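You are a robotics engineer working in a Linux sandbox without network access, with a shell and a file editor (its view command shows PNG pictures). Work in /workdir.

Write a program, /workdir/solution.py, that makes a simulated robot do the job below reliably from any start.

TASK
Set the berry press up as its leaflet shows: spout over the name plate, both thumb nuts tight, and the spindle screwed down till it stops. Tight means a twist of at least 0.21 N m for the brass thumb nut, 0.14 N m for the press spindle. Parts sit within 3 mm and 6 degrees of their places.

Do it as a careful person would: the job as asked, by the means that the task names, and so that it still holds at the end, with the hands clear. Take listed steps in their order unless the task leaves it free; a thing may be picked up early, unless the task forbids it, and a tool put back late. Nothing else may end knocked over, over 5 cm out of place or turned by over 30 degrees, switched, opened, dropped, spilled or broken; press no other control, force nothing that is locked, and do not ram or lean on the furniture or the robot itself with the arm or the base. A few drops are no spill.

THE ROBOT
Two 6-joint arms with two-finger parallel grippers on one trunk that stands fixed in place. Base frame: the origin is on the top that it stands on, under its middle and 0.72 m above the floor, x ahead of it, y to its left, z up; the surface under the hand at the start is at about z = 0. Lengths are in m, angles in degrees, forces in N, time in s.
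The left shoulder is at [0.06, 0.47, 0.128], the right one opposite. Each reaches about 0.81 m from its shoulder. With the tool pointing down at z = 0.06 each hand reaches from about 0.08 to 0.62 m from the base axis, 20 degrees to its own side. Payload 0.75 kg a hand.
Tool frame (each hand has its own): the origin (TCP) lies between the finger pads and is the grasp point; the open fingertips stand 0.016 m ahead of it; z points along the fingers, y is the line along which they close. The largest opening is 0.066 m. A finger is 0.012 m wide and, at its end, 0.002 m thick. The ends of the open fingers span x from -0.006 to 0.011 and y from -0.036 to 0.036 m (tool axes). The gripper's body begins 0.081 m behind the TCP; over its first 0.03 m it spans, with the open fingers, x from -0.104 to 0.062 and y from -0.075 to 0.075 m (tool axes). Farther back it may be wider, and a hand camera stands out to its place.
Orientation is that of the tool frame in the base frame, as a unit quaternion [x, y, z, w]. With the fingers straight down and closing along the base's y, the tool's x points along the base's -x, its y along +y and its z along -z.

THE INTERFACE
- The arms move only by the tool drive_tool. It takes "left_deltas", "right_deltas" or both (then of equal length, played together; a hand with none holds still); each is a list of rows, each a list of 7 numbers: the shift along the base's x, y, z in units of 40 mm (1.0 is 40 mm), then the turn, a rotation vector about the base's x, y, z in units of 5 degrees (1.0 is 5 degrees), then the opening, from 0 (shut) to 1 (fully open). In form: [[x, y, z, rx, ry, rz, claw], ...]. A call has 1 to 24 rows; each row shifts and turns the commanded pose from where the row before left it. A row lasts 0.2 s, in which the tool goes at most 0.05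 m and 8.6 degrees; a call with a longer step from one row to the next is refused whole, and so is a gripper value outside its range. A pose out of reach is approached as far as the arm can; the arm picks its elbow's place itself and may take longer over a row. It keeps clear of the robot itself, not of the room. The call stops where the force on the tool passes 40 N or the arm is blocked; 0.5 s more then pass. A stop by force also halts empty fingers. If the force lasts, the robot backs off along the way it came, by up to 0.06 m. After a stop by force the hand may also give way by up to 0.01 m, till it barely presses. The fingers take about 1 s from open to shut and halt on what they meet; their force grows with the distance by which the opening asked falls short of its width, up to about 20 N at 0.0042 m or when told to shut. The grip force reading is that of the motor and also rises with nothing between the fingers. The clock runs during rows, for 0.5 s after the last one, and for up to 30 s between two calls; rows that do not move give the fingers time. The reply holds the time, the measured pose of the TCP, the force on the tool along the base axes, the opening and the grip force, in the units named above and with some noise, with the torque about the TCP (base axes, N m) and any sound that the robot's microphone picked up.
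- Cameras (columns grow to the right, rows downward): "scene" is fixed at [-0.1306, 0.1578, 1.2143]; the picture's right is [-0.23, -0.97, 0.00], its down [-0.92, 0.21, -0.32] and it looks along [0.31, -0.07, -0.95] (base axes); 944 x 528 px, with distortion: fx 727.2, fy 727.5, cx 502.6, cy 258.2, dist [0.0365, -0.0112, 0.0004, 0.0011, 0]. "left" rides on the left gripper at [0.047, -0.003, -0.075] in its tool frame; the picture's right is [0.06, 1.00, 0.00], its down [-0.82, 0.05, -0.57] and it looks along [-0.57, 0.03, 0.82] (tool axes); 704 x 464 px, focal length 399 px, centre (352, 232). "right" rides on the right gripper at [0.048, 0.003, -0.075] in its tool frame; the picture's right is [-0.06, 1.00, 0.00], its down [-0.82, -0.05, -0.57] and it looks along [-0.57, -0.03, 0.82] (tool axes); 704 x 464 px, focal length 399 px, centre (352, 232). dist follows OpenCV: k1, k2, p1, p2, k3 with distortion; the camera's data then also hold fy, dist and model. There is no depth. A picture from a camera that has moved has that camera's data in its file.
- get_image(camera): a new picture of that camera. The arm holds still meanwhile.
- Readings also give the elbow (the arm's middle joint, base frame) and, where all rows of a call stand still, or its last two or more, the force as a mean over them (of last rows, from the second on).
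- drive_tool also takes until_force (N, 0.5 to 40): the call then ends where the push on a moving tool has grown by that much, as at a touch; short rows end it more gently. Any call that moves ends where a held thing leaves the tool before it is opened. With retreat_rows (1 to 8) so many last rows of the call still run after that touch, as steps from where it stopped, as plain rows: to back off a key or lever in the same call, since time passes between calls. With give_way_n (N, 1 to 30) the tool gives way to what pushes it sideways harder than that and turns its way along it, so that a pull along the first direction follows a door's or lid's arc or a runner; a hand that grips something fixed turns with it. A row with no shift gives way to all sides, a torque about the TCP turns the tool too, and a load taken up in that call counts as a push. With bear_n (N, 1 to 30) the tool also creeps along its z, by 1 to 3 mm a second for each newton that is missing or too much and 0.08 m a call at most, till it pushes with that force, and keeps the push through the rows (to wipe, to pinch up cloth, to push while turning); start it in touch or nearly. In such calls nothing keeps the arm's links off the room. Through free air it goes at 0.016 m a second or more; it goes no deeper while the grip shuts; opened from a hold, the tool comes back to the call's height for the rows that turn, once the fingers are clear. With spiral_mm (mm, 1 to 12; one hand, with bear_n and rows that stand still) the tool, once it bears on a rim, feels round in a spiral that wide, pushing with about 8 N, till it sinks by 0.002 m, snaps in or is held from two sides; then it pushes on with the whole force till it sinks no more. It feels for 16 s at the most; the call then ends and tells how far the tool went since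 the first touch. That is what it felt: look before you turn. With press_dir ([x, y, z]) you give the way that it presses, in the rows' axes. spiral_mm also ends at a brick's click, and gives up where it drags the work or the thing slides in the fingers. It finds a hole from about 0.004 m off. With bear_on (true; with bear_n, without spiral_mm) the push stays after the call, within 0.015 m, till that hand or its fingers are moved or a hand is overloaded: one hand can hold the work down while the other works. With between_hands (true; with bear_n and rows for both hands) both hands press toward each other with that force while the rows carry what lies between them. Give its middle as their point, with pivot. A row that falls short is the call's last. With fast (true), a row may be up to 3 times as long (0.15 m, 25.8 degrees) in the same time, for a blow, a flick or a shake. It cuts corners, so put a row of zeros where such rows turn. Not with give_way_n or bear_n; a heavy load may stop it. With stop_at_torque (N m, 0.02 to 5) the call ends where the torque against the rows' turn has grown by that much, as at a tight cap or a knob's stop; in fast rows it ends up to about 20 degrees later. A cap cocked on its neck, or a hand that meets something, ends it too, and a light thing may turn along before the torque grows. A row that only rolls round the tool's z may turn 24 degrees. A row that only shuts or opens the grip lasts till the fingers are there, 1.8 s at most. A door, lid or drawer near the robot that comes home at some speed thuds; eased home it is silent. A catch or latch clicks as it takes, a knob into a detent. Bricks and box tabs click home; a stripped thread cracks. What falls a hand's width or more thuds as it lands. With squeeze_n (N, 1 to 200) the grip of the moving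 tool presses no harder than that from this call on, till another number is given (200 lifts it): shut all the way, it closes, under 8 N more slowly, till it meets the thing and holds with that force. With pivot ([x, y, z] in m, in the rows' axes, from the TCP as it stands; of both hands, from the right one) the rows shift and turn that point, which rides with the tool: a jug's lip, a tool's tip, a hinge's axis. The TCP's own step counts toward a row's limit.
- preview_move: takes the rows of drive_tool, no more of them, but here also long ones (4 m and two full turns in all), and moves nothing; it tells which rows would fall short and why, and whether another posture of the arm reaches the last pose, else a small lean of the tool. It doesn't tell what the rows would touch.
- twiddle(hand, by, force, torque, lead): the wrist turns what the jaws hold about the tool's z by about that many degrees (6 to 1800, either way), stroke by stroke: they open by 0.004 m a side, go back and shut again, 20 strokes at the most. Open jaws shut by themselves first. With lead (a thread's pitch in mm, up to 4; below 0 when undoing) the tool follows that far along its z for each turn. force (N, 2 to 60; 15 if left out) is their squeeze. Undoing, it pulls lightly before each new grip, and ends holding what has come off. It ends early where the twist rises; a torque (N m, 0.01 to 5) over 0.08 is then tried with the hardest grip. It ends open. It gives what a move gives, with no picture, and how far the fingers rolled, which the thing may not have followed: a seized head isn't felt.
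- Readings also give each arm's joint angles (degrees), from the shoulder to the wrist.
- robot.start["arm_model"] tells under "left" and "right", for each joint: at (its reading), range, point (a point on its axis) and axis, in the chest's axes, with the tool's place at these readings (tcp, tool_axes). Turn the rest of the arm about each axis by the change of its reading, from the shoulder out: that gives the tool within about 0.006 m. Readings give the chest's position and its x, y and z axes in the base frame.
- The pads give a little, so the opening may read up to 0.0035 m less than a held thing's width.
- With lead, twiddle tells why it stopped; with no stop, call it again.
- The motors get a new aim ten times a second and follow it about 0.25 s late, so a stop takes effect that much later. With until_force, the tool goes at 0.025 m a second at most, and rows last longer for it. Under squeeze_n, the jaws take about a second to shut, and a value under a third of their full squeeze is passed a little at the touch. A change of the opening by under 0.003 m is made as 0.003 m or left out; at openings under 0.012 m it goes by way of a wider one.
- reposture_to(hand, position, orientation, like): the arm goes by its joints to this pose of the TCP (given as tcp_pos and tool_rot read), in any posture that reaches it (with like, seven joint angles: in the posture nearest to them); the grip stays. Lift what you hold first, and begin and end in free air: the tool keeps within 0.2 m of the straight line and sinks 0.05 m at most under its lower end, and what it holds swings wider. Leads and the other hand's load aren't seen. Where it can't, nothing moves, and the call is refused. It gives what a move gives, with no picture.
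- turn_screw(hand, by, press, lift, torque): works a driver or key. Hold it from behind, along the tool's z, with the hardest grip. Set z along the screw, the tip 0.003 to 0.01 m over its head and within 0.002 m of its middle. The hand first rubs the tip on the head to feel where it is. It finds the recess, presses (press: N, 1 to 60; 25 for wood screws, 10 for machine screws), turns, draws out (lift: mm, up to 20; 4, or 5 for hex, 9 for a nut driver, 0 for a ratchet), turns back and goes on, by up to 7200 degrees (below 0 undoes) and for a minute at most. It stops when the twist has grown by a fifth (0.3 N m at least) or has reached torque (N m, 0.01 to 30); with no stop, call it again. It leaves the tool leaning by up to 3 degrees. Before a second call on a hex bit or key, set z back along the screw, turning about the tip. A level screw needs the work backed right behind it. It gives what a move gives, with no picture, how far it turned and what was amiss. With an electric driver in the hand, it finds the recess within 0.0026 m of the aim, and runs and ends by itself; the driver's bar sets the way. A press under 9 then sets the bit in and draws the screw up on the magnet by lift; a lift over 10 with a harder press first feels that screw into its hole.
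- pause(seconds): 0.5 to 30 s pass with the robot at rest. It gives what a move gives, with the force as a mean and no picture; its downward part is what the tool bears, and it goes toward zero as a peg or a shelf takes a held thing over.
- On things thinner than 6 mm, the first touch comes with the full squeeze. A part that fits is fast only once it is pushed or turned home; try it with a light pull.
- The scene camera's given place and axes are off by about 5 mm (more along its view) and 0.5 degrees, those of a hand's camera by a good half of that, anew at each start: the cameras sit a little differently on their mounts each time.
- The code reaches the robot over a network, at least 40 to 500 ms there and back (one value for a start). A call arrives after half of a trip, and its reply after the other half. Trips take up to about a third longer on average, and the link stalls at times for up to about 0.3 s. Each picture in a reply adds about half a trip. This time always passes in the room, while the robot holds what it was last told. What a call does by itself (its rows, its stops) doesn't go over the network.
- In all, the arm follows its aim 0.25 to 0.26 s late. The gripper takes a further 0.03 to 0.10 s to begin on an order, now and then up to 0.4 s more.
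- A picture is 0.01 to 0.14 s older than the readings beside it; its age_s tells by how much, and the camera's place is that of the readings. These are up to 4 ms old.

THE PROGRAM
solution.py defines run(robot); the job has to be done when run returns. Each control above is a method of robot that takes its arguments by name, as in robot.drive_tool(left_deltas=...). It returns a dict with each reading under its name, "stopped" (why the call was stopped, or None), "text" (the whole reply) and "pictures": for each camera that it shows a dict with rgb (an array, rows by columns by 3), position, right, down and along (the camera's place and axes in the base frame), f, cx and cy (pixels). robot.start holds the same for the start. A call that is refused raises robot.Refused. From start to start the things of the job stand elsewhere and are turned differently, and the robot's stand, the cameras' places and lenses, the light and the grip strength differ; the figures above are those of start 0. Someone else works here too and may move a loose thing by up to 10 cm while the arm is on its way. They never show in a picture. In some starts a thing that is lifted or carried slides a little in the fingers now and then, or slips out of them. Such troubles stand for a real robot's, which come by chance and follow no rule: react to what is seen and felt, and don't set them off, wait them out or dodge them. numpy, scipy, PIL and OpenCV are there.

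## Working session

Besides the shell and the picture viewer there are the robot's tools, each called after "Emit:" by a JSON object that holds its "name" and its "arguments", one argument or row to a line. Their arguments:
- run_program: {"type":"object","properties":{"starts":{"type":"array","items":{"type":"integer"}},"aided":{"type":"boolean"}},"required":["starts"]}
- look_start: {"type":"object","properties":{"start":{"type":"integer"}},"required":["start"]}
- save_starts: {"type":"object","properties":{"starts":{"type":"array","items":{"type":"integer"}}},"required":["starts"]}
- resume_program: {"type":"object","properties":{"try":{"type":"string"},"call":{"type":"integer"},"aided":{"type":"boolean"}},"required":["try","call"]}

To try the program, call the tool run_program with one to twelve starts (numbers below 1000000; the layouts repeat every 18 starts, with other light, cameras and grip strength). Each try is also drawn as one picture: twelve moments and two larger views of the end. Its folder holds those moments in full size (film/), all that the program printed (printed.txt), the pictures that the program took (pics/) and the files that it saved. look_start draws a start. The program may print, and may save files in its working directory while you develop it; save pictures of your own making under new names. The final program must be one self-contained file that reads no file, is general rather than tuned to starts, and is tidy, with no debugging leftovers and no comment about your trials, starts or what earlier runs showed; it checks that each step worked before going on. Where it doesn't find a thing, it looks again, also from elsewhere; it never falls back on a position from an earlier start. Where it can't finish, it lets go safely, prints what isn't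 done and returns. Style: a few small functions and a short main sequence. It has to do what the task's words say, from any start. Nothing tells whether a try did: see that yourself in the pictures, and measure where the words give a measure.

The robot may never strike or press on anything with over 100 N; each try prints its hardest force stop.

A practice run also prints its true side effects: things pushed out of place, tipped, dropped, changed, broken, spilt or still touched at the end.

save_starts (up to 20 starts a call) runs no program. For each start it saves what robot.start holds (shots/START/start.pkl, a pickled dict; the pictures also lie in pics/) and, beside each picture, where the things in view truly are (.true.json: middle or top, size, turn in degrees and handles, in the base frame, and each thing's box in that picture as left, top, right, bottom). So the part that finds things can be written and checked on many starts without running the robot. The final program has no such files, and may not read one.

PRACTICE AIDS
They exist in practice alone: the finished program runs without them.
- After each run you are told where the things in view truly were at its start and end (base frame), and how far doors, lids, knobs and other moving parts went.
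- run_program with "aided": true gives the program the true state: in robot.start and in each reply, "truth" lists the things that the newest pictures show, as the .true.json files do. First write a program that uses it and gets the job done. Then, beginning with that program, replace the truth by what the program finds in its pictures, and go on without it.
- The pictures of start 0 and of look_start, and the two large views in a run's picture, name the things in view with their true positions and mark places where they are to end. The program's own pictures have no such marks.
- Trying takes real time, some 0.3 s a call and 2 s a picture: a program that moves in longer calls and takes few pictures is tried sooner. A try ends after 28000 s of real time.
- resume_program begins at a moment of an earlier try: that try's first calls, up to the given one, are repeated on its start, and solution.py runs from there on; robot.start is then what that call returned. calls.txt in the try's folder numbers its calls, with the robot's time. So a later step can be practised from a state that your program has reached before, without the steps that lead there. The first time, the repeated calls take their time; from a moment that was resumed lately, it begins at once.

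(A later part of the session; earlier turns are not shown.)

```bash
cd /workdir && cat src/e_find.py src/f_plan.py src/g_task.py
```

```text
# ---------------------------------------------------------------- finding things

CAMERA_SPREAD = [0.001] * 3 + [0.25 * DEG] * 3
CELL = 0.002
GRID = np.stack(np.meshgrid(np.arange(-0.12, 0.66, CELL), np.arange(-0.7, 0.7, CELL), indexing="ij"), -1)


def likeness(views, z, tint):
    """How much each cell of the plane at height z looks like the tint, as the mean over the views that show it."""
    plane = np.dstack([GRID, np.full(GRID.shape[:2], z)])
    red, green, blue = np.log([view.sample(view.project(plane)) for view in views]).transpose(3, 0, 1, 2)
    alike = 1
    for value, (low, high) in zip((red - green, blue - green, green), tint):
        alike = alike * np.clip(0.5 + np.minimum(value - low, high - value) / 0.12, 0, 1)
    return np.nansum(alike, axis=0) / np.maximum(np.isfinite(alike).sum(0), 1)


def stamp(outline, yaw, half):
    cells = carry(spin(yaw), np.c_[outline, 0 * outline[:, 0]])[:, 1::-1] / CELL + half
    return cv2.fillPoly(np.zeros((2 * half + 1,) * 2, np.float32), [(cells * 16).round().astype(np.int32)], 1, shift=4)


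def patches(alike, outline, yaws=(0,), count=1, zone=True):
    """The poses within the zone at which a patch of this outline stands out most, each with its score."""
    scores = []
    for yaw in yaws:
        inside = stamp(outline, yaw, int(norm(outline, axis=1).max() / CELL) + 8)
        border = cv2.dilate(inside, np.ones((11, 11))) - cv2.dilate(inside, np.ones((3, 3)))
        scores.append(cv2.filter2D(np.float32(alike), -1, inside / inside.sum() - border / border.sum()))
    best, turn = np.max(scores, axis=0) * zone, np.argmax(scores, axis=0)
    found = []
    for _ in range(count):
        cell = np.unravel_index(best.argmax(), best.shape)
        found.append((frame((*GRID[cell], 0), (0, 0, yaws[turn[cell]])), best[cell]))
        best[norm(GRID - GRID[cell], axis=-1) < 0.015 + abs(outline).max()] = -1
    return found


def evidence(edges, views, pose, reach=0.0):
    """How clearly the edges in sight show at this pose, from 0 to 1."""
    seen = [np.full(12, 0.015)]
    for view in views:
        eye = carry(inv(pose), view.pose[:3, 3])
        strength = contrast(view, pose, edges(eye), max(1, round(reach * view.picture["f"] / norm(eye))))[3]
        seen.append(strength[np.isfinite(strength).all(1)].max(1))
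    return np.clip(np.concatenate(seen) / 0.035, 0, 1).mean()


def refine(edges, views, pose, about, spread, reach=0.005, base=None):
    """Fits a pose to its edges; spread is how far it may shift and turn in the frame about.

    Given the base's pose, the cameras are corrected too, so that the part is measured against the base.
    """
    def unpack(x):
        cameras = [view.pose @ frame(c[:3], c[3:]) for view, c in zip(views, np.resize(x[6:], (len(views), 6)))]
        at = about @ frame(x[:3], x[3:6]) @ inv(about) @ pose
        return ([(view, camera, edges, at) for view, camera in zip(views, cameras)]
                + [(view, camera, base_edges, base) for view, camera in zip(behind, cameras)])

    def residuals(x):
        return np.concatenate([misfit(view, at, found, camera) for (view, camera, _, at), found in zip(unpack(x), matches)])

    behind = [copy.copy(view).hide([carry(pose, edges(carry(inv(pose), view.pose[:3, 3]))[:, :3])])
              for view in views if base is not None]
    spread = np.r_[spread, np.tile(CAMERA_SPREAD, len(behind))]
    x = np.zeros(len(spread))
    for share in (1, 0.6, 0.35, 0.2):
        matches = []
        for view, camera, model, at in unpack(x):
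            eye = carry(inv(at), camera[:3, 3])
            matches.append(match(view, view.pose @ inv(camera) @ at, model(eye), max(2.5, share * reach * view.picture["f"] / norm(eye))))
        x = solve(residuals, x, spread, noise=0.6 + 2.5 * share, rounds=2)
    for view, camera, _, at in unpack(x)[:len(views)]:
        view.pose = camera
    return at


def locate(edges, views, guesses, spread, about=None):
    """Refines the most promising guesses; gives the best pose and its evidence."""
    guesses = sorted(guesses, key=lambda pose: -evidence(edges, views, pose, 0.002))[:4]
    poses = [refine(edges, views, pose, pose if about is None else about, np.array(spread)) for pose in guesses]
    return max(((pose, evidence(edges, views, pose)) for pose in poses), key=lambda found: found[1])


def around(pose, reach, step, yaws=(0,)):
    shifts = np.arange(-reach, reach + step / 2, step)
    return [frame((x, y, 0)) @ pose @ spin(yaw) for x in shifts for y in shifts for yaw in yaws]


def standing(part, views, pose, reach=0.004):
    """Fits a part that stands upright about here, turned any way."""
    spread = (0.01, 0.01, 0.0012, 0.002, 0.002, 0.1)
    pose, _ = locate(part.edges, views, around(pose, reach, 0.003), spread)
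    return locate(part.edges, views, around(pose, 0, 1, part.yaws), spread)


def search(part, views, zone):
    """The places in the zone where such a part seems to stand, the likeliest first."""
    found = []
    alike = likeness(views, part.rest + part.face_z, part.tint)
    for pose, score in patches(alike, part.face, part.yaws if part is YOKE else (0,), 6, zone):
        if score > 0.25:
            pose = raised(pose, part.rest)
            pose, clear = standing(part, sorted(views, key=lambda view: -evidence(part.edges, [view], pose, 0.004))[:3], pose)
            found.append((pose, score, clear))
    return sorted(found, key=lambda entry: -0.5 * entry[1] - entry[2])


def rough_base(view, yaws):
    return patches(likeness([view], 0.018, BASE_GREEN), BASE_OUTLINE, yaws)[0]


def fingertip_edges():
    """The outline of the open fingertips in the tool frame."""
    edges = []
    for side in (-1, 1):
        far, near, back = (np.array([x, side * y, TIP]) for x, y in ((-0.0012, 0.033), (0.0087, 0.033), (0.0087, 0.035)))
        for ends in ((far + np.outer((0.015, 0.002), (-0.165, 0, -1))), far + np.outer((0.15, 0.85), near - far),
                     back + np.outer((0.002, 0.015), (0.266, side * 0.2, -1))):
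            edges.append(line(*ends[::-side], 6, DARK))
    return np.vstack(edges)


def finger_view(views):
    """The median of a hand's pictures, in which the room is washed out and the dark fingers stay."""
    view = View(dict(views[0].picture, rgb=np.median([v.picture["rgb"] for v in views], axis=0)))
    view.rgb = np.clip(view.rgb.mean(-1, keepdims=True), 0.35, 0.5).repeat(3, axis=-1)
    return view


def calibrate(arms, views, base):
    """Fits the joint offsets, the camera mounts and the base's pose to pictures of the base and the fingertips."""
    per_arm = np.r_[np.array([1, 1, 1, 3, 3, 4]) * DEG, [0.003] * 3, [0.3 * DEG] * 3, 0.002, 0.002, 0.003, [0.35 * DEG] * 2]
    spread = np.r_[0.05, 0.05, 0.2, per_arm, per_arm]
    fingers = [finger_view([view for taker, view in views if taker is arm]) for arm in arms]

    def adopt(x):
        for arm, view, own in zip(arms, fingers, x[3:].reshape(2, -1)):
            arm.offsets, arm.mount = own[:6].copy(), frame(own[6:9], own[9:12])
            arm.stand = frame(arm.shoulder + own[12:15], (*own[15:], 0)) @ frame(-arm.shoulder)
            view.pose = arm.lens @ arm.mount
        for arm, view in views:
            view.pose = arm.camera(view.picture)
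        return base @ frame((x[0], x[1], 0), (0, 0, x[2]))

    def residuals(x):
        pose = adopt(x)
        return np.concatenate([misfit(view, pose, found) for (_, view), found in zip(views, matches)]
                              + [misfit(view, np.eye(4), found) for view, found in zip(fingers, tips)])

    x = np.zeros(len(spread))
    adopt(x)
    seen_at = [rough_base(view, heading(base) + np.arange(-12, 13, 2) * DEG)[0] for _, view in views]
    for reach in (12, 8, 5, 3, 2.5):
        matches = [match(view, pose, base_edges(carry(inv(pose), view.pose[:3, 3])), reach)
                   for (_, view), pose in zip(views, seen_at)]
        tips = [match(view, np.eye(4), fingertip_edges(), 2.5 * reach) for view in fingers]
        x = solve(residuals, x, spread, noise=reach / 4, rounds=8 if reach > 8 else 3)
        seen_at = [adopt(x)] * len(views)
    return seen_at[0], (abs(residuals(x)) < 1).sum() / sum(found[3] for found in matches + tips)


# ---------------------------------------------------------------- planning
# Obstacles are posts: upright cylinders given as x, y, radius, top.

TRAVEL = 0.215  # an empty hand at this height passes over the press
CARRY = ROD_TOP + 0.025  # so does a part with its foot at this height
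MAST = (0, 0, 0.04, 1.2)


def posts_at(pose, posts):
    posts = np.array(posts, float)
    return np.c_[carry(pose, posts[:, :3] * (1, 1, 0))[:, :2], posts[:, 2], posts[:, 3] + pose[2, 3]]


def leaflet_posts(views):
    """Posts that rise steeply from the border of each large white area."""
    white = cv2.morphologyEx(np.uint8(likeness(views, 0, PAPER) > 0.5), cv2.MORPH_OPEN, np.ones((7, 7)))
    sheets = np.zeros_like(white)
    for contour in cv2.findContours(white, cv2.RETR_EXTERNAL, cv2.CHAIN_APPROX_SIMPLE)[0]:
        if cv2.contourArea(contour) * CELL ** 2 > 0.025:
            cv2.fillConvexPoly(sheets, cv2.convexHull(contour), 1)
    depth = cv2.distanceTransform(sheets, cv2.DIST_L2, 5)[::8, ::8] * CELL
    near = (depth > 0) & (depth < 0.08)
    return np.c_[GRID[::8, ::8][near], np.full(near.sum(), 0.005), np.minimum(4.5 * depth[near], 0.27)]


def hand_balls(width):
    """Balls that cover the hand, as x, y, z, radius in the tool frame."""
    finger = np.array([(0.003, 0.001, 0.012, 0.005), (0.002, 0.002, 0, 0.007), (0.001, 0.004, -0.016, 0.011),
                       (0, 0.008, -0.036, 0.017), (0, 0.018, -0.062, 0.026)]) + (0, width / 2, 0, 0)
    side = np.r_[finger, [(0, 0.055, -0.098, 0.026)]]
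    body = [(0.047, 0, -0.088, 0.03), (-0.05, 0, -0.115, 0.032), (-0.08, 0, -0.115, 0.028),
            (0, 0, -0.11, 0.035), (0, 0, -0.155, 0.04), (0, 0, -0.2, 0.045)]
    return np.r_[side, side * (1, -1, 1, 1), body]


def gaps(balls, posts):
    """How far each ball is from the nearest post."""
    aside = norm(balls[:, None, :2] - posts[:, :2], axis=-1) - posts[:, 2]
    above = balls[:, 2:3] - posts[:, 3]
    return np.where((aside > 0) & (above > 0), np.hypot(aside, above), np.maximum(aside, above)).min(1) - balls[:, 3]


def strain(arm, pose):
    """Grows steeply as the pose nears the limits of the arm's joints."""
    q = arm.joints(inv(arm.stand) @ pose)
    room = np.minimum(q - arm.offsets - JOINT_LOW, JOINT_HIGH - q + arm.offsets)
    return np.exp(-np.maximum(room, -0.3) / (4 * DEG)).sum() + 1e3 * norm(arm.stand @ arm.forward(q) - pose)


def risk(arm, pose, width, posts):
    """Grows steeply as hand or forearm near a post."""
    balls = hand_balls(width)
    q = arm.aim(pose)
    elbow, wrist = carry(frame(arm.shoulder, (0, 0, q[0])) @ frame(turn=(0, q[1], 0)), (0, 0, arm.links[0])), carry(pose, (0, 0, -0.2))
    forearm = np.c_[np.linspace(wrist, elbow, 7)[1:], np.full(6, 0.035)]
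    return np.exp(-np.maximum(gaps(np.r_[np.c_[carry(pose, balls[:, :3]), balls[:, 3]], forearm], posts), -0.03) / 0.006).sum()


def best_turn(arm, part, pose, grip, width, posts):
    """Among the turns that leave the part looking the same, the one best to reach: its cost and the part's pose."""
    options = []
    for yaw in np.arange(0, 2 * np.pi - 1e-6, part.period):
        hand = pose @ spin(yaw) @ grip
        cost = strain(arm, hand) + strain(arm, raised(hand, max(CARRY - pose[2, 3], 0.01)))
        cost += 0.03 * wrap(heading(hand) - arm.azimuth(hand[:3, 3])) ** 2
        options.append((cost + (risk(arm, hand, width, posts) if cost < 20 else 1e3), pose @ spin(yaw)))
    return min(options, key=lambda option: option[0])


def plan(arm, part, pose, seat, posts):
    """The grip that suits both places best, with the part's pose and its seat turned to go with it."""
    options = []
    for rank, grip in enumerate(part.grips):
        (picking, at), (placing, home) = (best_turn(arm, part, p, grip, part.width + 0.016, posts) for p in (pose, seat))
        options.append((picking + placing + 0.6 * rank / len(part.grips), grip, at, home))
    return min(options, key=lambda option: option[0])


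# ---------------------------------------------------------------- the work

UPRIGHT = (0.006, 0.006, 0.003, 0.5 * DEG, 0.5 * DEG, 5 * DEG)  # how far a standing part may be from where it was seen
IN_HAND = (0.004, 0.0015, 0.004, 2.5 * DEG, 6 * DEG, 2.5 * DEG)  # the same for a held part, about the pads
FINE = (0.002, 0.002, 0.002, 2 * DEG, 2 * DEG, 3 * DEG)
SURVEYS = [(0.15, (-5, 30, 65, 100)), (0.25, (-15, 15, 45, 75))]  # reach of the hand and its swings in degrees


class Bench:
    """The arms, the press base, the parts set on it and the parts still loose."""

    def __init__(self, robot):
        self.robot = robot
        self.left, self.right = self.arms = Arm(robot, "left"), Arm(robot, "right")
        self.loose = {self.left: [PAN, DRUM, PLATE, BLOCK], self.right: [COLUMN, COLUMN, YOKE, NUT, NUT, SPINDLE]}
        self.base, self.placed = None, []

    def other(self, arm):
        return self.right if arm is self.left else self.left

    def posts(self):
        return np.vstack([MAST, posts_at(self.base, BASE_POSTS)] + [posts_at(pose, part.posts) for part, pose in self.placed])


def perch(arm, swing_deg=0, reach=0.15):
    swing = arm.inward * swing_deg * DEG
    return tool((*arm.shoulder[:2] + reach * np.array([np.cos(swing), np.sin(swing)]), 0.33), swing, -5 * DEG)


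def travel(arm, goal, floor=TRAVEL):
    """Up to the floor, across and down."""
    if arm.pose[2, 3] < floor - 0.02:
        arm.move(raised(arm.pose, floor - arm.pose[2, 3]))
    if goal[2, 3] < floor - 0.005:
        arm.move(raised(goal, floor - goal[2, 3]))
    arm.move(goal)


def look_from(arm, pose):
    travel(arm, pose)
    return arm.look()


def find_base(bench):
    """Finds the base in the scene picture, then calibrates both arms on it."""
    for arm in bench.arms:
        travel(arm, perch(arm))
    base, score = rough_base(View(bench.robot.get_image(camera="scene")["pictures"]["scene"]), np.arange(-40, 41, 2) * DEG)
    views = []
    for arm in bench.arms:
        views.append((arm, look_from(arm, perch(arm, 65))))
        for yaw, lean, distance in ((45, 20, 0.36), (30, 0, 0.3), (67, 0, 0.26), (150, 0, 0.28), (120, 0, 0.3), (90, 20, 0.36), (75, 35, 0.38)):
            pose = arm.facing(base[:3, 3] + (0, -0.03 * arm.inward, 0.06), arm.inward * yaw * DEG, lean * DEG, distance)
            views.append((arm, look_from(arm, raised(pose, max(0.225 - pose[2, 3], 0)))))
        travel(arm, perch(arm, 65))
    bench.base, share = calibrate(bench.arms, views, base)
    if share < 0.5:
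        raise Trouble("the press base was not found")


def survey(bench, arm, reach, swings):
    """The loose parts on this arm's side, each with its pose, and the other obstacles there."""
    swings = sorted(swings, reverse=arm.inward * arm.q[0] > 45 * DEG)
    views = [look_from(arm, perch(arm, swing, reach)) for swing in swings]
    distance = norm(GRID - arm.shoulder[:2], axis=-1)
    table = (distance > 0.11) & (distance < 0.62) & (abs(GRID[..., 1]) < 0.62) & (norm(GRID - bench.base[:2, 3], axis=-1) > 0.11)
    posts, found, zones = [leaflet_posts(views)], [], {}
    if arm is bench.right:
        holder, _ = patches(likeness(views, 0.026, HOLDER_BLUE), oblong(0.035, 0.11), np.arange(0, 180, 4) * DEG, 1, table)[0]
        posts.append(posts_at(holder, HOLDER_POSTS))
        zones[COLUMN] = zones[SPINDLE] = (abs((GRID - holder[:2, 3]) @ holder[:2, :2]) < (0.015, 0.1)).all(-1)
    for part in dict.fromkeys(bench.loose[arm]):
        seen = search(part, views, zones.get(part, table))[:bench.loose[arm].count(part)]
        found += [(part, pose) for pose, _, clear in seen if clear > 0.5]
    return found, np.vstack(posts)


def look_closely(arm, part, pose, posts):
    """The pose of a standing part, seen from above it."""
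    target = carry(pose, (0, 0, 0.8 * part.face_z))
    eye = arm.facing(target, arm.azimuth(target), 0, 0.2)
    while eye[2, 3] < TRAVEL and risk(arm, eye, OPENING, posts) > 0.05:
        eye = raised(eye, 0.02)
    pose, clear = standing(part, [look_from(arm, eye)], pose, 0.006)
    if clear < 0.55:
        raise Trouble(f"the {part.name} is not where it was seen")
    return pose


def reach_round(arm, part, pose, grip):
    """Puts the open fingers round a standing part, after a last look at it; gives its pose."""
    travel(arm, raised(pose @ grip, 0.04), max(arm.pose[2, 3], (pose @ grip)[2, 3] + 0.05))
    seen, clear = locate(part.edges, [arm.look()], around(pose, 0.003, 0.003), UPRIGHT)
    if clear < 0.5:
        raise Trouble(f"the {part.name} is not under the hand")
    pose = frame(seen[:3, 3], (0, 0, heading(pose if part.period == ROUND else seen)))
    arm.grip(part.width + 0.018)
    arm.move(raised(pose @ grip, 0.024), 0.002)
    arm.move(pose @ grip, 0.0012)
    return pose


def pick(bench, arm, part, seat, attempt):
    """Finds and grips a part; gives its pose in the tool frame and its seat, turned to suit the grip."""
    found, posts = survey(bench, arm, *SURVEYS[attempt % 2])
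    wanted = [pose for kind, pose in found if kind is part]
    if not wanted:
        raise Trouble(f"the {part.name} was not found")
    posts = np.vstack([posts, bench.posts()] + [posts_at(pose, kind.posts) for kind, pose in found if pose is not wanted[0]])
    pose = look_closely(arm, part, wanted[0], posts)
    _, grip, pose, seat = plan(arm, part, pose, seat, posts)
    pose = reach_round(arm, part, pose, grip)
    held = inv(arm.pose) @ pose
    arm.grip(0)
    if not part.width - 0.005 < arm.width < part.width + 0.003:
        raise Trouble(f"the {part.name} is not between the fingers")
    return frame((0, inv(grip)[1, 3] - held[1, 3], 0)) @ held, seat


def watch(bench, arm, target, yaws=(40, 105)):
    """Pictures of a point on the press, taken by this arm, without what the other hand hides."""
    stations = [arm.facing(target, arm.inward * yaw * DEG, 25 * DEG, 0.28) for yaw in yaws]
    stations = [raised(station, max(TRAVEL - station[2, 3], 0)) for station in stations]
    views = [look_from(arm, station) for station in sorted(stations, key=lambda station: norm(station - arm.pose))]
    other = bench.other(arm)
    for view in views:
        view.hide(carry(other.pose, hull) for hull in finger_hulls(other.width))
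        view.posts = posts_at(bench.base, BASE_POSTS[-2:])
    return views


def measure(bench, arm, part, held):
    """The held part's pose in the tool frame, as the idle hand's camera sees it against the base."""
    views = watch(bench, bench.other(arm), carry(arm.pose, held[:3, 3])) + [arm.look()]
    pads = arm.pose @ frame(PAD)
    guesses = [pads @ frame((x, 0, z), (0, sag, 0)) @ frame(-PAD) @ held
               for x, z, sag in itertools.product((0, -0.005, 0.005), (0, -0.004, 0.004), np.array([0, -6, 6]) * DEG)]
    pose, _ = locate(part.edges, views, guesses, IN_HAND, pads)
    if part.period != ROUND:
        pose, _ = locate(part.edges, views, around(pose, 0, 1, np.arange(-3, 4) * min(part.period / 7, 5 * DEG)), FINE)
    pose = refine(part.edges, views, pose, pose, np.array(FINE), 0.003, bench.base)
    return inv(arm.pose) @ pose, evidence(part.edges, views, pose)


def offset(arm, held, seat):
    """Where the held part's foot is, seen from its seat."""
    return carry(inv(seat) @ arm.pose, held[:3, 3])


def lift(arm, height):
    """Straight up, in short steps at first."""
    start = arm.pose
    for rise in (0.008, 0.018, 0.03):
        arm.move(raised(start, min(rise, height)), tries=1)
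    arm.move(raised(start, height), 0.004)


def lower(arm, part, held, seat):
    """Down in steps, short ones where it may touch; tells whether the part got to its seat."""
    stalls = 0
    while (height := offset(arm, held, seat)[2]) > 0.002 and stalls < 4:
        stride = np.clip(0.5 * min(abs(height - part.entry), height + 0.004), 0.004, 0.014)
        arm.move(raised(seat, max(height - stride, 0) - 0.001 * stalls) @ inv(held), tries=1)
        stalls = stalls + 1 if offset(arm, held, seat)[2] > height - 0.0007 else 0
    arm.relax()
    return height < 0.0035


def set_down(bench, arm, part, held, seat):
    floor = max(CARRY - seat[2, 3], part.entry + 0.025)
    lift(arm, floor - offset(arm, held, seat)[2])
    arm.move(raised(seat, floor) @ inv(held))
    held, _ = measure(bench, arm, part, held)
    for _ in range(4):
        arm.move(raised(seat, part.entry + 0.03) @ inv(held), 0.003)
        arm.move(raised(seat, part.entry + 0.02) @ inv(held), tries=1)
        held, _ = measure(bench, arm, part, held)
        if lower(arm, part, held, seat):
            return held
        lift(arm, part.entry + 0.02 - offset(arm, held, seat)[2])
    raise Trouble(f"the {part.name} does not go home")


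def let_go(arm, part):
    arm.grip(part.width + 0.018)
    lift(arm, 0.05)
    arm.grip(OPENING)


def fit(bench, arm, part, seat):
    for attempt in range(4):
        try:
            held, seat = pick(bench, arm, part, seat, attempt)
            break
        except Trouble as trouble:
            say(trouble)
            arm.grip(OPENING)
    held = set_down(bench, arm, part, held, seat)
    pose = arm.pose @ held
    let_go(arm, part)
    travel(arm, perch(arm, 65))
    views = [view for each in bench.arms for view in watch(bench, each, carry(seat, (0, 0, part.face_z)))]
    pose = refine(part.edges, views, pose, pose, np.array(FINE), 0.004, bench.base)
    bench.loose[arm].remove(part)
    bench.placed.append((part, pose))
    return pose
```

```bash
cd /workdir && cat dev/dev.py dev/e1.py; cat tmp/lib.py tmp/show.py tmp/fit.py tmp/t15.py
```

```text
# ------------------------------------------------ dev harness
import pickle, sys, time
np.set_printoptions(precision=1, suppress=True, linewidth=200)
LOG = []
OUT = open('dev.txt', 'w')
class Spy:
    def __init__(self, robot, n=0):
        self.robot, self.start, self.n, self.clock, self.truth = robot, robot.start, n, 0, None
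    def __getattr__(self, name):
        f = getattr(self.robot, name)
        def call(**kw):
            self.n += 1
            r = f(**kw); self.clock = r.get('clock', self.clock)
            if 'truth' in r: self.truth = r['truth']
            if r.get('stopped'): say('STOP', name, r['stopped'])
            if 'heard' in r['text'] or 'sound' in r['text']: say('SOUND', [l for l in r['text'].splitlines() if 'heard' in l or 'sound' in l])
            return r
        return call
SPY = [None]
def say(*a):
    print(f'[{SPY[0].n} {SPY[0].clock:.0f}s]', *a, file=OUT, flush=True)
def mm(pose):
    t = twist(pose); return np.r_[t[:3] * 1e3, t[3:] / DEG]
def spy_on(name, show):
    f = globals()[name]
    def g(*a, **k):
        r = f(*a, **k); show(r, *a, **k); return r
    globals()[name] = g
def keep(tag, part, views, pose, **kw):
    LOG.append(dict(tag=tag, n=SPY[0].n, part=part, pose=pose, views=[(v.picture, v.pose.copy(), np.packbits(np.isnan(v.rgb[..., 0]))) for v in views], **kw))
NAMES = {p.edges: p.name for p in (PAN, DRUM, PLATE, BLOCK, COLUMN, YOKE, NUT, SPINDLE)}
PARTS = {p.name: p for p in (PAN, DRUM, PLATE, BLOCK, COLUMN, YOKE, NUT, SPINDLE)}
def _refine(r, edges, views, pose, about, spread, reach=0.005, base=None):
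    if base is not None: keep('gauge', NAMES.get(edges), views, r, base=base, about=about)
spy_on('refine', _refine)
def _locate(r, edges, views, guesses, spread, about=None):
    if spread is UPRIGHT: keep('pre', NAMES[edges], views, r[0]); say('pre-grasp', mm(inv(guesses[len(guesses)//2]) @ r[0]), round(r[1], 2))
spy_on('locate', _locate)
spy_on('calibrate', lambda r, *a: say('calib', mm(r[0]), round(r[1], 2)))
spy_on('survey', lambda r, *a: say('survey', [(p.name, (q[:2, 3] * 1e3).round().tolist()) for p, q in r[0]]))
spy_on('plan', lambda r, arm, part, *a: say('plan', part.name, round(r[0], 2), 'tilt', round(180 - tilt(r[1]) / DEG), 'yaws', round(heading(r[2] @ r[1]) / DEG), round(heading(r[3] @ r[1]) / DEG)))
spy_on('measure', lambda r, bench, arm, part, held: say('measure', part.name, 'moved', mm(frame(-PAD) @ r[0] @ inv(held) @ frame(PAD)), 'at', mm(inv(bench.base) @ arm.pose @ r[0]), round(r[1], 2)))
def checkpoint(bench, **extra):
    state = dict(base=bench.base, placed=[(p.name, q) for p, q in bench.placed], loose=[[p.name for p in bench.loose[a]] for a in bench.arms],
                 arms=[{k: v for k, v in a.__dict__.items() if k != 'robot'} for a in bench.arms], n=SPY[0].n, extra=extra)
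    pickle.dump(state, open(f'state{SPY[0].n}.pkl', 'wb')); say('CHECKPOINT')
def begin(robot, path=None):
    if path is None:
        SPY[0] = Spy(robot); return Bench(SPY[0]), {}
    state = pickle.load(open(path, 'rb')); SPY[0] = Spy(robot, state['n'])
    bench = Bench.__new__(Bench); bench.robot = SPY[0]
    bench.left, bench.right = bench.arms = Arm.__new__(Arm), Arm.__new__(Arm)
    for a, d in zip(bench.arms, state['arms']): a.__dict__.update(d); a.robot = SPY[0]
    bench.base = state['base']; bench.placed = [(PARTS[n], q) for n, q in state['placed']]
    bench.loose = {a: [PARTS[n] for n in l] for a, l in zip(bench.arms, state['loose'])}
    return bench, state['extra']
def finish():
    pickle.dump(LOG, open('log.pkl', 'wb'))
def _lower(arm, part, held, seat, lower=lower):
    trace = []; step = arm.step
    def traced(*a, **k):
        r = step(*a, **k); trace.append('(%.1f %.1f %.1f)' % tuple(offset(arm, held, seat) * 1e3)); return r
    arm.step = traced
    try: return lower(arm, part, held, seat)
    finally:
        del arm.step; say('lower', ' '.join(trace))
lower = _lower
spy_on('pick', lambda r, bench, arm, *a: say('gripped', arm.width))
def truth(name=''):
    return [(t['name'], t['centre'], t['yaw'], t['tilt']) for t in SPY[0].truth or [] if name in t['name'] and norm(np.subtract(t['centre'][:2], (.24, -.01))) < .15]
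spy_on('fit', lambda r, bench, arm, part, *a: (say('PLACED', part.name, mm(inv(bench.base) @ r), truth(part.name)), checkpoint(bench)))
def gauge(bench, arm, part, pose, tag=''):
    views = watch(bench, bench.other(arm), carry(pose, (0, 0, part.face_z))) + [arm.look()]
    p, c = locate(part.edges, views, [raised(pose, z) @ spin(y) for z in np.arange(-.006, .007, .002) for y in part.yaws], FINE)
    p = refine(part.edges, views, p, p, np.array(FINE), 0.003, bench.base)
    say('gauge', tag, mm(inv(bench.base) @ p), round(c, 2), 'in hand', mm(inv(arm.pose) @ p)[:3], truth(part.name))
    return p
def tz(arm): return np.round(arm.reply[arm.side + '_moment'][2], 2)
def screw(bench, arm, part, pose, grip, pitch, travel_, torque):
    pose = frame(pose[:3, 3], (0, 0, heading(pose)))
    yaw = heading(pose @ grip); want = arm.azimuth(pose[:3, 3]) + 90 * DEG
    pose = pose @ spin(want - yaw - wrap(want - yaw, part.period))
    pose = reach_round(arm, part, pose, grip)
    z0 = pose[2, 3]; sunk = 0
    for k in range(18):
        goal = raised(pose, -min(sunk, travel_)) @ grip
        m0 = arm.miss(goal)
        if norm(m0 * (1, 1, .6)) > .0015: arm.move(goal, .0015, tries=3)
        m1 = arm.miss(goal); q0 = arm.q[5]
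        arm.grip(0); w = arm.width; t0 = tz(arm)
        stopped = arm.roll(np.pi, pitch / 2 + .0005, stop_at_torque=torque)
        turned = arm.q[5] - q0; t1 = tz(arm); w1 = arm.width; m2 = arm.miss(goal)
        sunk += pitch * turned / (2 * np.pi)
        if stopped: break
        arm.grip(part.width + .014)
        arm.roll(-turned, pace=23 * DEG)
        arm.look()
        say(k, 'miss', m0 * 1e3, m1 * 1e3, m2 * 1e3, 'w', w, w1, 'T', t0, t1, 'turned', round(turned / DEG), truth(part.name)[-1:])
    say('end', k, 'miss', m0 * 1e3, m1 * 1e3, m2 * 1e3, 'w', w, w1, 'T', t0, t1, 'turned', round(turned / DEG))
    arm.grip(part.width + .014)
    pose = gauge(bench, arm, part, raised(pose, -travel_) @ spin(-turned))
    checkpoint(bench, pose=pose)
    return pose
def curve(bench, arm, part, limit):
    arm.roll(-60 * DEG if part is NUT else -45 * DEG, pace=23 * DEG); t0 = tz(arm); arm.grip(0); q0 = arm.q[5]; T = []
    for k in range(24):
        arm.drive([arm.row(turn=arm.reading[:3, 2] * (1 if k < 8 else 3) * DEG)])
        T.append(f'({(arm.q[5] - q0) / DEG:.1f} {tz(arm)} {arm.width * 1e3:.1f})')
        if abs(tz(arm) - t0) > limit: break
    say('curve', t0, *T); arm.grip(part.width + .014); arm.play *= 0; arm.look(); say(truth(part.name)); lift(arm, .03)
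def run(robot):
    bench, X = begin(robot, '/workdir/runs/022_start0/state550.pkl')
    try:
        def at(z, y=0): return bench.base @ frame((0, y, z))
        far = fit(bench, bench.right, NUT, at(.160, ROD_Y))
        screw(bench, bench.left, NUT, far, pinch((-.002, 0, .015), 0), .00125, .007, .25)
        curve(bench, bench.left, NUT, 2)
        travel(bench.left, perch(bench.left, 65))
        near = fit(bench, bench.right, NUT, at(.160, -ROD_Y))
        screw(bench, bench.right, NUT, near, pinch((-.002, 0, .015), 0), .00125, .007, .25)
        curve(bench, bench.right, NUT, 2)
        pose = fit(bench, bench.right, SPINDLE, at(.1515))
        screw(bench, bench.right, SPINDLE, pose, pinch((-0.002, 0, 0.076), 0, 22.5 * DEG), .006, .023, .18)
        curve(bench, bench.right, SPINDLE, 2)
    finally:
        finish()
import sys,pickle,time; sys.path.insert(0,'/workdir')
from solution import *
np.set_printoptions(precision=4, suppress=True, linewidth=200)
class R: pass
def load(run):
    D=pickle.load(open(f'/workdir/runs/{run}/log.pkl','rb')); r=R(); r.start=D['start']
    arms={s:Arm(r,s) for s in ('left','right')}
    for s,a in arms.items(): a.offsets,a.mount,a.stand=(*D['cal'][s],np.eye(4))[:3]
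    for e in D['log']:
        if 'pic' in e:
            a=arms[e['side']]; v=View(e['pic'],a.camera(e['pic'])); v.hide(carry(v.pose@inv(a.lens@a.mount),h) for h in finger_hulls(e['width'])); e['view']=v
    return D,arms
def crop(v,centre,half,size=400,pts=None,more=None,gamma=1):
    u=v.project(np.array(centre,float)); d=norm(np.array(centre)-v.pose[:3,3]); h=half/d*v.picture['f']; k=size/(2*h)
    sg=-1 if v.picture['rgb'].shape[1]==704 else 1
    M=np.array([[sg*k,0,size/2-sg*k*u[0]],[0,sg*k,size/2-sg*k*u[1]]])
    im=cv2.warpAffine(np.ascontiguousarray(v.picture['rgb'][...,::-1]),M,(size,size),flags=cv2.INTER_CUBIC)
    if gamma!=1: im=(255*(im/255.)**gamma).astype(np.uint8)
    if pts is not None:
        for q in v.project(pts): cv2.circle(im,tuple((16*(M@np.r_[q,1])).round().astype(int)),16,(255,0,255),-1,shift=4)
    if more is not None:
        for q in more: cv2.circle(im,tuple((16*(M@np.r_[q,1])).round().astype(int)),16,(255,255,0),-1,shift=4)
    return im
def sheet(ims,cols,out='/workdir/tmp/m.png'):
    ims=list(ims)
    while len(ims)%cols: ims.append(ims[0]*0)
    cv2.imwrite(out,np.vstack([np.hstack(ims[i:i+cols]) for i in range(0,len(ims),cols)]))
def label(im,t):
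    cv2.putText(im,t,(3,14),0,.45,(255,0,0),1,cv2.LINE_AA); return im
PARTS={p.name:p for p in (PAN,DRUM,PLATE,BLOCK,COLUMN,YOKE,NUT,SPINDLE)}
def log(run): return pickle.load(open(f'/workdir/runs/{run}/log.pkl','rb'))
def views_of(e):
    V=[]
    for pic,pose,m in e['views']:
        v=View(pic,pose); v.rgb[np.unpackbits(m).reshape(v.rgb.shape[:2])>0]=np.nan; V.append(v)
    return V
def mm(pose):
    t=twist(pose); return np.r_[t[:3]*1e3,t[3:]/DEG].round(1)
def shown(e,half=.1,size=460,mid=None):
    ims=[]; part=PARTS[e['part']]
    for v in views_of(e):
        P=carry(e['pose'],part.edges(carry(inv(e['pose']),v.pose[:3,3]))[:,:3]); more=None
        if 'base' in e: more=v.project(carry(e['base'],base_edges(carry(inv(e['base']),v.pose[:3,3]))[:,:3]))
        c=carry(e['pose'],(0,0,part.face_z/2 if mid is None else mid))
        w=View(dict(v.picture,rgb=np.where(np.isnan(v.rgb),v.picture['rgb']*.6+[60,0,0],v.picture['rgb']).astype(np.uint8)),v.pose)
        ims.append(label(crop(w,c,half,size,P,more),f"{e['tag']} {e['n']}"))
    return ims
exec(open('/workdir/tmp/lib.py').read())
# show.py run half size cols idx...
L=log(sys.argv[1])
if len(sys.argv)<3: print([(i,e['tag'],e['part'],e['n']) for i,e in enumerate(L)]); sys.exit()
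import os
sheet([im for i in sys.argv[5:] for im in shown(L[int(i)],float(sys.argv[2]),int(sys.argv[3]),float(os.environ['MID']) if 'MID' in os.environ else None)],int(sys.argv[4]))
exec(open('/workdir/tmp/lib.py').read())
def fit(model,p0,S,pspread=.003,spread=(.004,)*3+(3*DEG,)*2+(6*DEG,),reaches=(9,6,4,3,2.5,2.5)):
    """S: list of (views,pose). model(eye,p)."""
    p0=np.array(p0,float); n=len(p0); x=np.zeros(n+6*len(S)); sp=np.r_[np.full(n,pspread),np.tile(spread,len(S))]
    poses=lambda x:[s[1]@frame(d[:3],d[3:]) for s,d in zip(S,x[n:].reshape(-1,6))]
    for reach in reaches:
        M=[]
        for i,(s,P) in enumerate(zip(S,poses(x))):
            for v in s[0]:
                eye=carry(inv(P),v.pose[:3,3]); E=model(eye,p0+x[:n]); pts,px,nr,_=match(v,P,E,reach)
                idx=[int(np.argmin(norm(E[:,:3]-q,axis=1))) for q in pts]; M.append((i,v,eye,idx,px,nr))
        def res(x):
            Ps=poses(x); return np.concatenate([((v.project(carry(Ps[i],model(eye,p0+x[:n])[idx,:3]))-px)*nr).sum(1) for i,v,eye,idx,px,nr in M])
        x=solve(res,x,sp,reach/5,3)
    r=res(x); print('dims',((p0+x[:n])*1e3).round(2),'n',len(r),'inl',(abs(r)<.7).mean().round(2))
    return p0+x[:n],poses(x)
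def overlay(model,p,S,Ps,half,size,mid,pick=None):
    ims=[]
    for s,P in zip(S,Ps):
        for v in s[0]: ims.append(crop(v,carry(P,mid),half,size,carry(P,model(carry(inv(P),v.pose[:3,3]),p)[:,:3])))
    return ims if pick is None else [ims[i] for i in pick]
exec(open('/workdir/tmp/fit.py').read())
L=log('025_start0')
def lobed(edges,A):
    a=np.arctan2(edges[:,1],edges[:,0]); out=np.c_[np.cos(a),np.sin(a)]; r=norm(edges[:,:2],axis=1)
    edges[:,:2]+=A*np.cos(8*a)[:,None]*out; edges[:,3:5]-=(8*A*np.sin(8*a)/r)[:,None]*out
    return edges
def sp(eye,p):
    R,A,lo,hi,r,Rt,ht,tip,rt=p
    side=eye[2]<0.07+1.2*norm(eye[:2])
    knob=np.r_[near_arc(R,lo,eye,20,ANY,1.1),near_arc(R,hi,eye,28,DARK,1.9),far_arc(Rt,ht,eye,20,DARK,1.1)]
    return np.r_[lobed(knob,A),flanks(r,.012,.045,eye,12*side),near_arc(rt,tip,eye,6*(side and eye[2]<.14),ANY,.9)]
p0=[.0236,.00165,.0725,.083,.0068,.0215,.086,0.,.005]
S=[]
for i in (22,23,24,26,27,29):
    V=views_of(L[i]); P=L[i]['pose']
    G=[frame((x,y,z))@P@spin(a*DEG) for x in (-.002,0,.002) for y in (-.002,0,.002) for z in (-.003,0,.003) for a in (0,-6,6)]
    Q,c=locate(lambda e:sp(e,p0),V,G,(.002,.002,.002,.01,.01,.1)); print(i,mm(inv(P)@Q),round(c,2)); S.append((V,Q))
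p,Ps=fit(sp,p0,S,.001,spread=(.002,.002,.002,.01,.01,.1),reaches=(6,4,3,2.5,2.5))
base=L[1]['base']
for P,s in zip(Ps,S): print(mm(inv(base)@P),mm(inv(s[1])@P),round(evidence(lambda e:sp(e,p),s[0],P),2))
sheet(overlay(sp,p,S,Ps,.052,480,(0,0,.055),[0,4,6,7,9,10,11,1]),4)
```

Emit:
{"name": "resume_program", "arguments": {
  "try": "022_start0",
  "call": 550,
  "aided": true
}}

```text
start 0: the program ran to its end; ended at 1400 s after 436 calls; force stops 2, the hardest at 41 N; side effects: bp spindle is still touched; picture: runs/026_start0/film.png
truly, at the start (base frame, m): juice pan middle [0.17, 0.199, 0.013], turned -102.0 degrees; slatted press drum middle [0.213, 0.406, 0.038], turned -96.0 degrees; pressing plate middle [0.386, 0.297, 0.018], turned -108.0 degrees; pressure block middle [0.355, 0.16, 0.02], turned -90.0 degrees; red yoke middle [0.181, -0.3, 0.012], turned -96.0 degrees; oak column middle [0.325, -0.305, 0.082], turned -99.0 degrees; oak column middle [0.316, -0.365, 0.082], turned -99.0 degrees; press spindle middle [0.303, -0.449, 0.047], turned -99.0 degrees; brass thumb nut middle [0.274, -0.213, 0.008], turned -94.0 degrees; brass thumb nut middle [0.369, -0.23, 0.008], turned -120.0 degrees; carousel leaflet middle [0.485, -0.46, 0.133], turned 85.0 degrees; spindle holder middle [0.314, -0.38, 0.023], turned -99.0 degrees; press leaflet middle [0.572, 0.376, 0.133], turned -95.0 degrees
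truly, at the end (base frame, m): juice pan middle [0.236, -0.018, 0.037], turned -97.0 degrees; slatted press drum middle [0.253, -0.019, 0.066], turned -150.0 degrees; pressing plate middle [0.25, -0.02, 0.096], turned -121.0 degrees; pressure block middle [0.25, -0.019, 0.11], turned -95.0 degrees; red yoke middle [0.249, -0.02, 0.148], turned -95.0 degrees; oak column middle [0.242, -0.106, 0.08], turned -80.0 degrees; oak column middle [0.258, 0.069, 0.08], turned -82.0 degrees; press spindle middle [0.248, -0.019, 0.185], turned -107.0 degrees; brass thumb nut middle [0.257, 0.069, 0.166], turned 73.0 degrees; brass thumb nut middle [0.242, -0.106, 0.167], turned -165.0 degrees; spindle holder middle [0.314, -0.38, 0.023], turned -99.0 degrees; press leaflet middle [0.572, 0.376, 0.133], turned -95.0 degrees
```

```bash
cd /workdir && cat runs/026_start0/dev.txt | cut -c1-420; cat runs/026_start0/printed.txt | head -30
```

```text
[559 819s] survey [('nut', [269.0, -214.0]), ('nut', [364.0, -231.0]), ('spindle', [296.0, -452.0])]
[562 826s] plan nut 1.23 tilt 20 yaws 84 54
[565 830s] pre-grasp [-0.2 -0.2  0.7 -0.   0.  -9.9] 0.89
[572 839s] gripped 0.0288
[583 854s] measure nut moved [ 0.4  0.4 -0.7  4.4 -0.1  8.1] at [ -0.6  84.8 181.8  -2.9  -0.7  51.1] 0.89
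[591 864s] measure nut moved [ 0.8 -0.4  0.3 -2.2  0.1 -5.4] at [  2.1  88.1 176.9  -0.8   1.   65.8] 0.91
[593 866s] lower (-0.6 -0.1 0.3)
[608 890s] PLACED nut [ -0.8  88.4 160.4   0.3  -0.3  59.8] [('brass thumb nut', [0.257, 0.069, 0.169], -110.0, 0)]
[608 890s] CHECKPOINT
[611 896s] pre-grasp [ 0.3  0.5 -2.1  0.1  0.2 -0.2] 0.9
[620 911s] 0 miss [ 0.4 -0.4 -1. ] [ 0.4 -0.4 -1. ] [ 0.7  1.  -1.1] w 0.0288 0.0291 T 0.0 0.07 turned 180 [('brass thumb nut', [0.257, 0.069, 0.168], 73.0, 0)]
[628 925s] 1 miss [27.2  7.5  9.5] [-0.3 -0.2 -0.5] [-0.2 -0.2 -2.9] w 0.0288 0.0288 T 0.01 0.07 turned 180 [('brass thumb nut', [0.257, 0.069, 0.168], -99.0, 0)]
[636 939s] 2 miss [-0.9 -0.5 -2.6] [-1.7  2.1 -1.8] [ 1.3  0.9 -2.6] w 0.0288 0.0288 T -0.01 0.05 turned 180 [('brass thumb nut', [0.257, 0.069, 0.167], 81.0, 0)]
[644 953s] 3 miss [-2.3  1.2 -1.8] [-0.1  5.2 -1.1] [-0.4  0.7 -1.9] w 0.0288 0.0291 T 0.06 0.04 turned 180 [('brass thumb nut', [0.257, 0.069, 0.167], -100.0, 0)]
[652 966s] 4 miss [-1.1  3.6 -0.2] [-3.5  6.6 -2.2] [ 2.2  3.1 -4. ] w 0.0288 0.0297 T -0.02 0.09 turned 179 [('brass thumb nut', [0.257, 0.069, 0.166], 125.0, 0)]
[657 977s] STOP drive_tool stopped in row 4 (left hand): the force on the tool passed its limit at 40 N (the readings are from after the stop); the commanded pose is now the measured one
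[657 977s] end 5 miss [-8.1  4.4 -0.4] [-2.5  8.2  0.2] [-1.2  0.8  1.1] w 0.0348 0.0333 T -0.04 0.0 turned 14
[663 984s] gauge  [ -0.7  88.9 157.    0.6   0.2  29.2] 0.87 in hand [ 0.7  1.4 17.1] [('brass thumb nut', [0.257, 0.069, 0.166], 127.0, 0)]
[663 984s] CHECKPOINT
[689 1006s] curve -0.01 (1.0 0.02 28.8) (1.8 0.04 28.8) (2.5 0.02 28.8) (4.0 0.02 28.8) (4.7 0.01 28.8) (5.6 0.07 28.8) (6.8 0.05 28.8) (7.6 0.05 28.8) (10.8 0.01 28.8) (14.0 0.06 28.8) (17.1 0.04 28.8) (19.8 0.02 28.8) (22.9 0.06 28.8) (26.1 0.02 28.8) (29.1 0.03 28.8) (32.1 0.03 28.8) (35.0 0.02 28.8) (38.3 0.06 28.8) (41.4 0.04 28.8) (44.0 -0.01 28.8) (47.0 0.06 28.8) (50.1 0.06 28.8) (53.3 0.05 28.8) (56.5 0.04 2
[691 1008s] [('brass thumb nut', [0.257, 0.069, 0.166], 73.0, 0)]
[704 1028s] survey [('nut', [361.0, -235.0]), ('spindle', [295.0, -452.0])]
[707 1035s] plan nut 1.32 tilt 10 yaws 27 54
[710 1038s] pre-grasp [-0.3 -0.1 -0.6  0.1 -0.1 -6. ] 0.86
[715 1045s] gripped 0.0288
[726 1061s] measure nut moved [-0.6 -0.2 -0.4  2.  -0.3  8.4] at [ -3.5 -89.2 192.9   0.1   0.1  51.2] 0.91
[735 1071s] measure nut moved [ 0.2  0.1  0.3 -0.6 -0.1 -1.2] at [  1.4 -87.3 189.1   0.5   0.2  61.4] 0.9
[741 1078s] lower (0.3 -3.0 17.5) (-0.8 -0.3 13.0) (0.4 1.4 7.5) (-0.1 0.5 3.8) (0.3 -0.0 0.3)
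[756 1100s] PLACED nut [ -0.4 -87.7 160.8   0.7  -1.   60.5] [('brass thumb nut', [0.257, 0.069, 0.166], 73.0, 0), ('brass thumb nut', [0.242, -0.106, 0.169], -80.0, 0)]
[756 1100s] CHECKPOINT
[759 1105s] pre-grasp [-0.   0.4 -1.7  0.   0.1 -0.1] 0.91
[768 1120s] 0 miss [-0.2  0.4  1.4] [-0.2  0.4  1.4] [-2.8  0.1  1. ] w 0.0288 0.0291 T 0.05 0.07 turned 180 [('brass thumb nut', [0.242, -0.106, 0.168], 101.0, 0)]
[776 1134s] 1 miss [-7.8 -1.8 11. ] [-0.1 -1.8 -3.5] [ 0.6 -1.7 -7.4] w 0.0288 0.0288 T 0.0 0.08 turned 180 [('brass thumb nut', [0.242, -0.106, 0.168], -66.0, 0)]
[781 1143s] STOP drive_tool stopped in row 15 (right hand): the held thing left the tool; the commanded pose is now the measured one
[781 1143s] end 2 miss [ 1.9 -0.6 -3.7] [-3.9 -7.5 -7.5] [ -4.2  -7.4 -18.6] w 0.0288 0.0 T -0.12 -0.02 turned 116
[787 1150s] gauge  [ -0.2 -87.7 159.1  -1.7   0.8  49. ] 0.92 in hand [ 5.8 -1.6 37.6] [('brass thumb nut', [0.257, 0.069, 0.166], 73.0, 0), ('brass thumb nut', [0.242, -0.106, 0.167], -165.0, 0)]
[787 1150s] CHECKPOINT
[813 1173s] curve -0.02 (0.6 0.01 0.0) (1.1 -0.01 0.0) (2.2 0.02 0.0) (3.5 0.02 0.0) (4.1 -0.01 0.0) (5.6 0.06 0.0) (6.4 -0.02 0.0) (7.5 0.0 0.0) (10.5 0.01 0.0) (13.6 0.01 0.0) (16.3 0.01 0.0) (19.5 0.04 0.0) (22.5 0.04 0.0) (25.4 -0.01 0.0) (28.6 0.03 0.0) (31.8 -0.04 0.0) (34.7 -0.01 0.0) (38.0 0.05 0.0) (40.7 0.0 0.0) (44.0 0.04 0.0) (46.6 0.05 0.0) (49.8 0.01 0.0) (52.8 0.0 0.0) (55.9 0.05 0.0)
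[815 1174s] [('brass thumb nut', [0.257, 0.069, 0.166], 73.0, 0), ('brass thumb nut', [0.242, -0.106, 0.167], -165.0, 0)]
[827 1191s] survey [('spindle', [296.0, -451.0])]
[830 1195s] plan spindle 0.17 tilt 8 yaws 14 62
[833 1198s] pre-grasp [-0.1 -0.4 -0.3 -0.1  0.3  0.8] 0.8
[840 1207s] gripped 0.0465
[850 1222s] measure spindle moved [-1.7 -0.1  1.2 -0.2 -1.7  2.8] at [ -0.8   4.7 180.7   1.3  -0.5  42.5] 0.78
[857 1230s] measure spindle moved [-0.1  0.3 -1.4  1.8  5.8 -0.2] at [ -0.3  -7.  181.2  -5.8   2.7  44.8] 0.77
[870 1244s] lower (-1.1 -1.1 19.5) (0.2 -1.1 13.3) (-0.4 1.4 10.6) (-0.1 -0.3 5.6) (0.2 -0.1 5.7) (1.7 1.0 5.4) (0.8 0.6 5.0) (-2.8 -1.9 4.1) (-2.5 -1.7 4.1) (0.0 0.2 4.6) (2.4 2.0 4.7) (1.1 1.0 4.5)
[881 1254s] measure spindle moved [ 0.2 -0.5  1.1 -2.2 -7.1 -0.8] at [ -0.8  11.4 177.6   6.7  -3.   46. ] 0.84
[887 1261s] lower (2.1 -1.4 12.0) (-0.8 -0.7 8.4) (-2.7 0.8 4.5) (0.9 -0.5 2.2) (-0.4 0.3 -1.1)
[902 1284s] PLACED spindle [ -0.1  -0.8 151.9  -0.5  -0.2  46. ] [('press spindle', [0.25, -0.019, 0.198], -49.0, 0)]
[902 1284s] CHECKPOINT
[908 1293s] pre-grasp [ 0.2  1.8 -1.5  0.   0.2  0.5] 0.83
[919 1310s] 0 miss [0.1 0.8 1. ] [0.1 0.8 1. ] [ 0.5 -0.5  1.6] w 0.045 0.0447 T 0.05 0.04 turned 179 [('press spindle', [0.25, -0.019, 0.195], 132.0, 0)]
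[927 1325s] 1 miss [-0.8  0.9  2.4] [ 1.3 -0.1  0.5] [-1.1 -0.5  3.8] w 0.045 0.045 T 0.01 0.03 turned 180 [('press spindle', [0.249, -0.019, 0.192], -48.0, 0)]
[935 1339s] 2 miss [ 1.7  2.6 -5.3] [  2.    3.3 -10. ] [-1.1 -0.3 -6. ] w 0.0465 0.0468 T 0.0 0.02 turned 179 [('press spindle', [0.248, -0.019, 0.189], 134.0, 2)]
[943 1354s] 3 miss [  0.1   5.7 -14. ] [ 3.   1.9 -5.5] [ 0.  -0.1 -0.9] w 0.0468 0.0465 T 0.03 0.01 turned 179 [('press spindle', [0.245, -0.019, 0.187], -45.0, 6)]
[948 1364s] STOP drive_tool stopped in row 2 (right hand): the force on the tool passed its limit at 41 N (the readings are from after the stop); the commanded pose is now the measured one
[948 1364s] end 4 miss [ -1.7   8.7 -13.7] [ 8.  16.1 36.2] [ 3.8  6.1 37.3] w 0.0378 0.0366 T 0.05 -0.05 turned 3
[954 1371s] gauge  [ -0.1  -0.5 134.8  -2.4  -1.7 145.3] 0.55 in hand [  1.3 -18.1  45. ] [('press spindle', [0.25, -0.019, 0.186], -45.0, 0)]
[954 1371s] CHECKPOINT
[980 1394s] curve 0.0 (0.2 0.11 37.8) (0.9 0.12 37.8) (2.2 0.07 37.8) (2.9 0.17 37.8) (4.1 0.1 37.5) (5.2 0.14 37.5) (5.9 0.13 37.5) (7.3 0.1 37.5) (10.1 0.12 37.5) (13.0 0.11 37.5) (15.7 0.16 37.8) (18.9 0.21 37.8) (22.0 0.18 37.8) (25.1 0.15 37.8) (27.9 0.18 37.5) (31.1 0.15 37.8) (33.9 0.14 37.8) (36.9 0.21 37.8) (39.7 0.14 37.8) (42.9 0.17 37.8) (46.0 0.16 37.8) (48.7 0.18 37.8) (51.8 0.23 37.8) (54.9 0.17 37.8)
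[982 1396s] [('press spindle', [0.25, -0.019, 0.185], -107.0, 0)]
```

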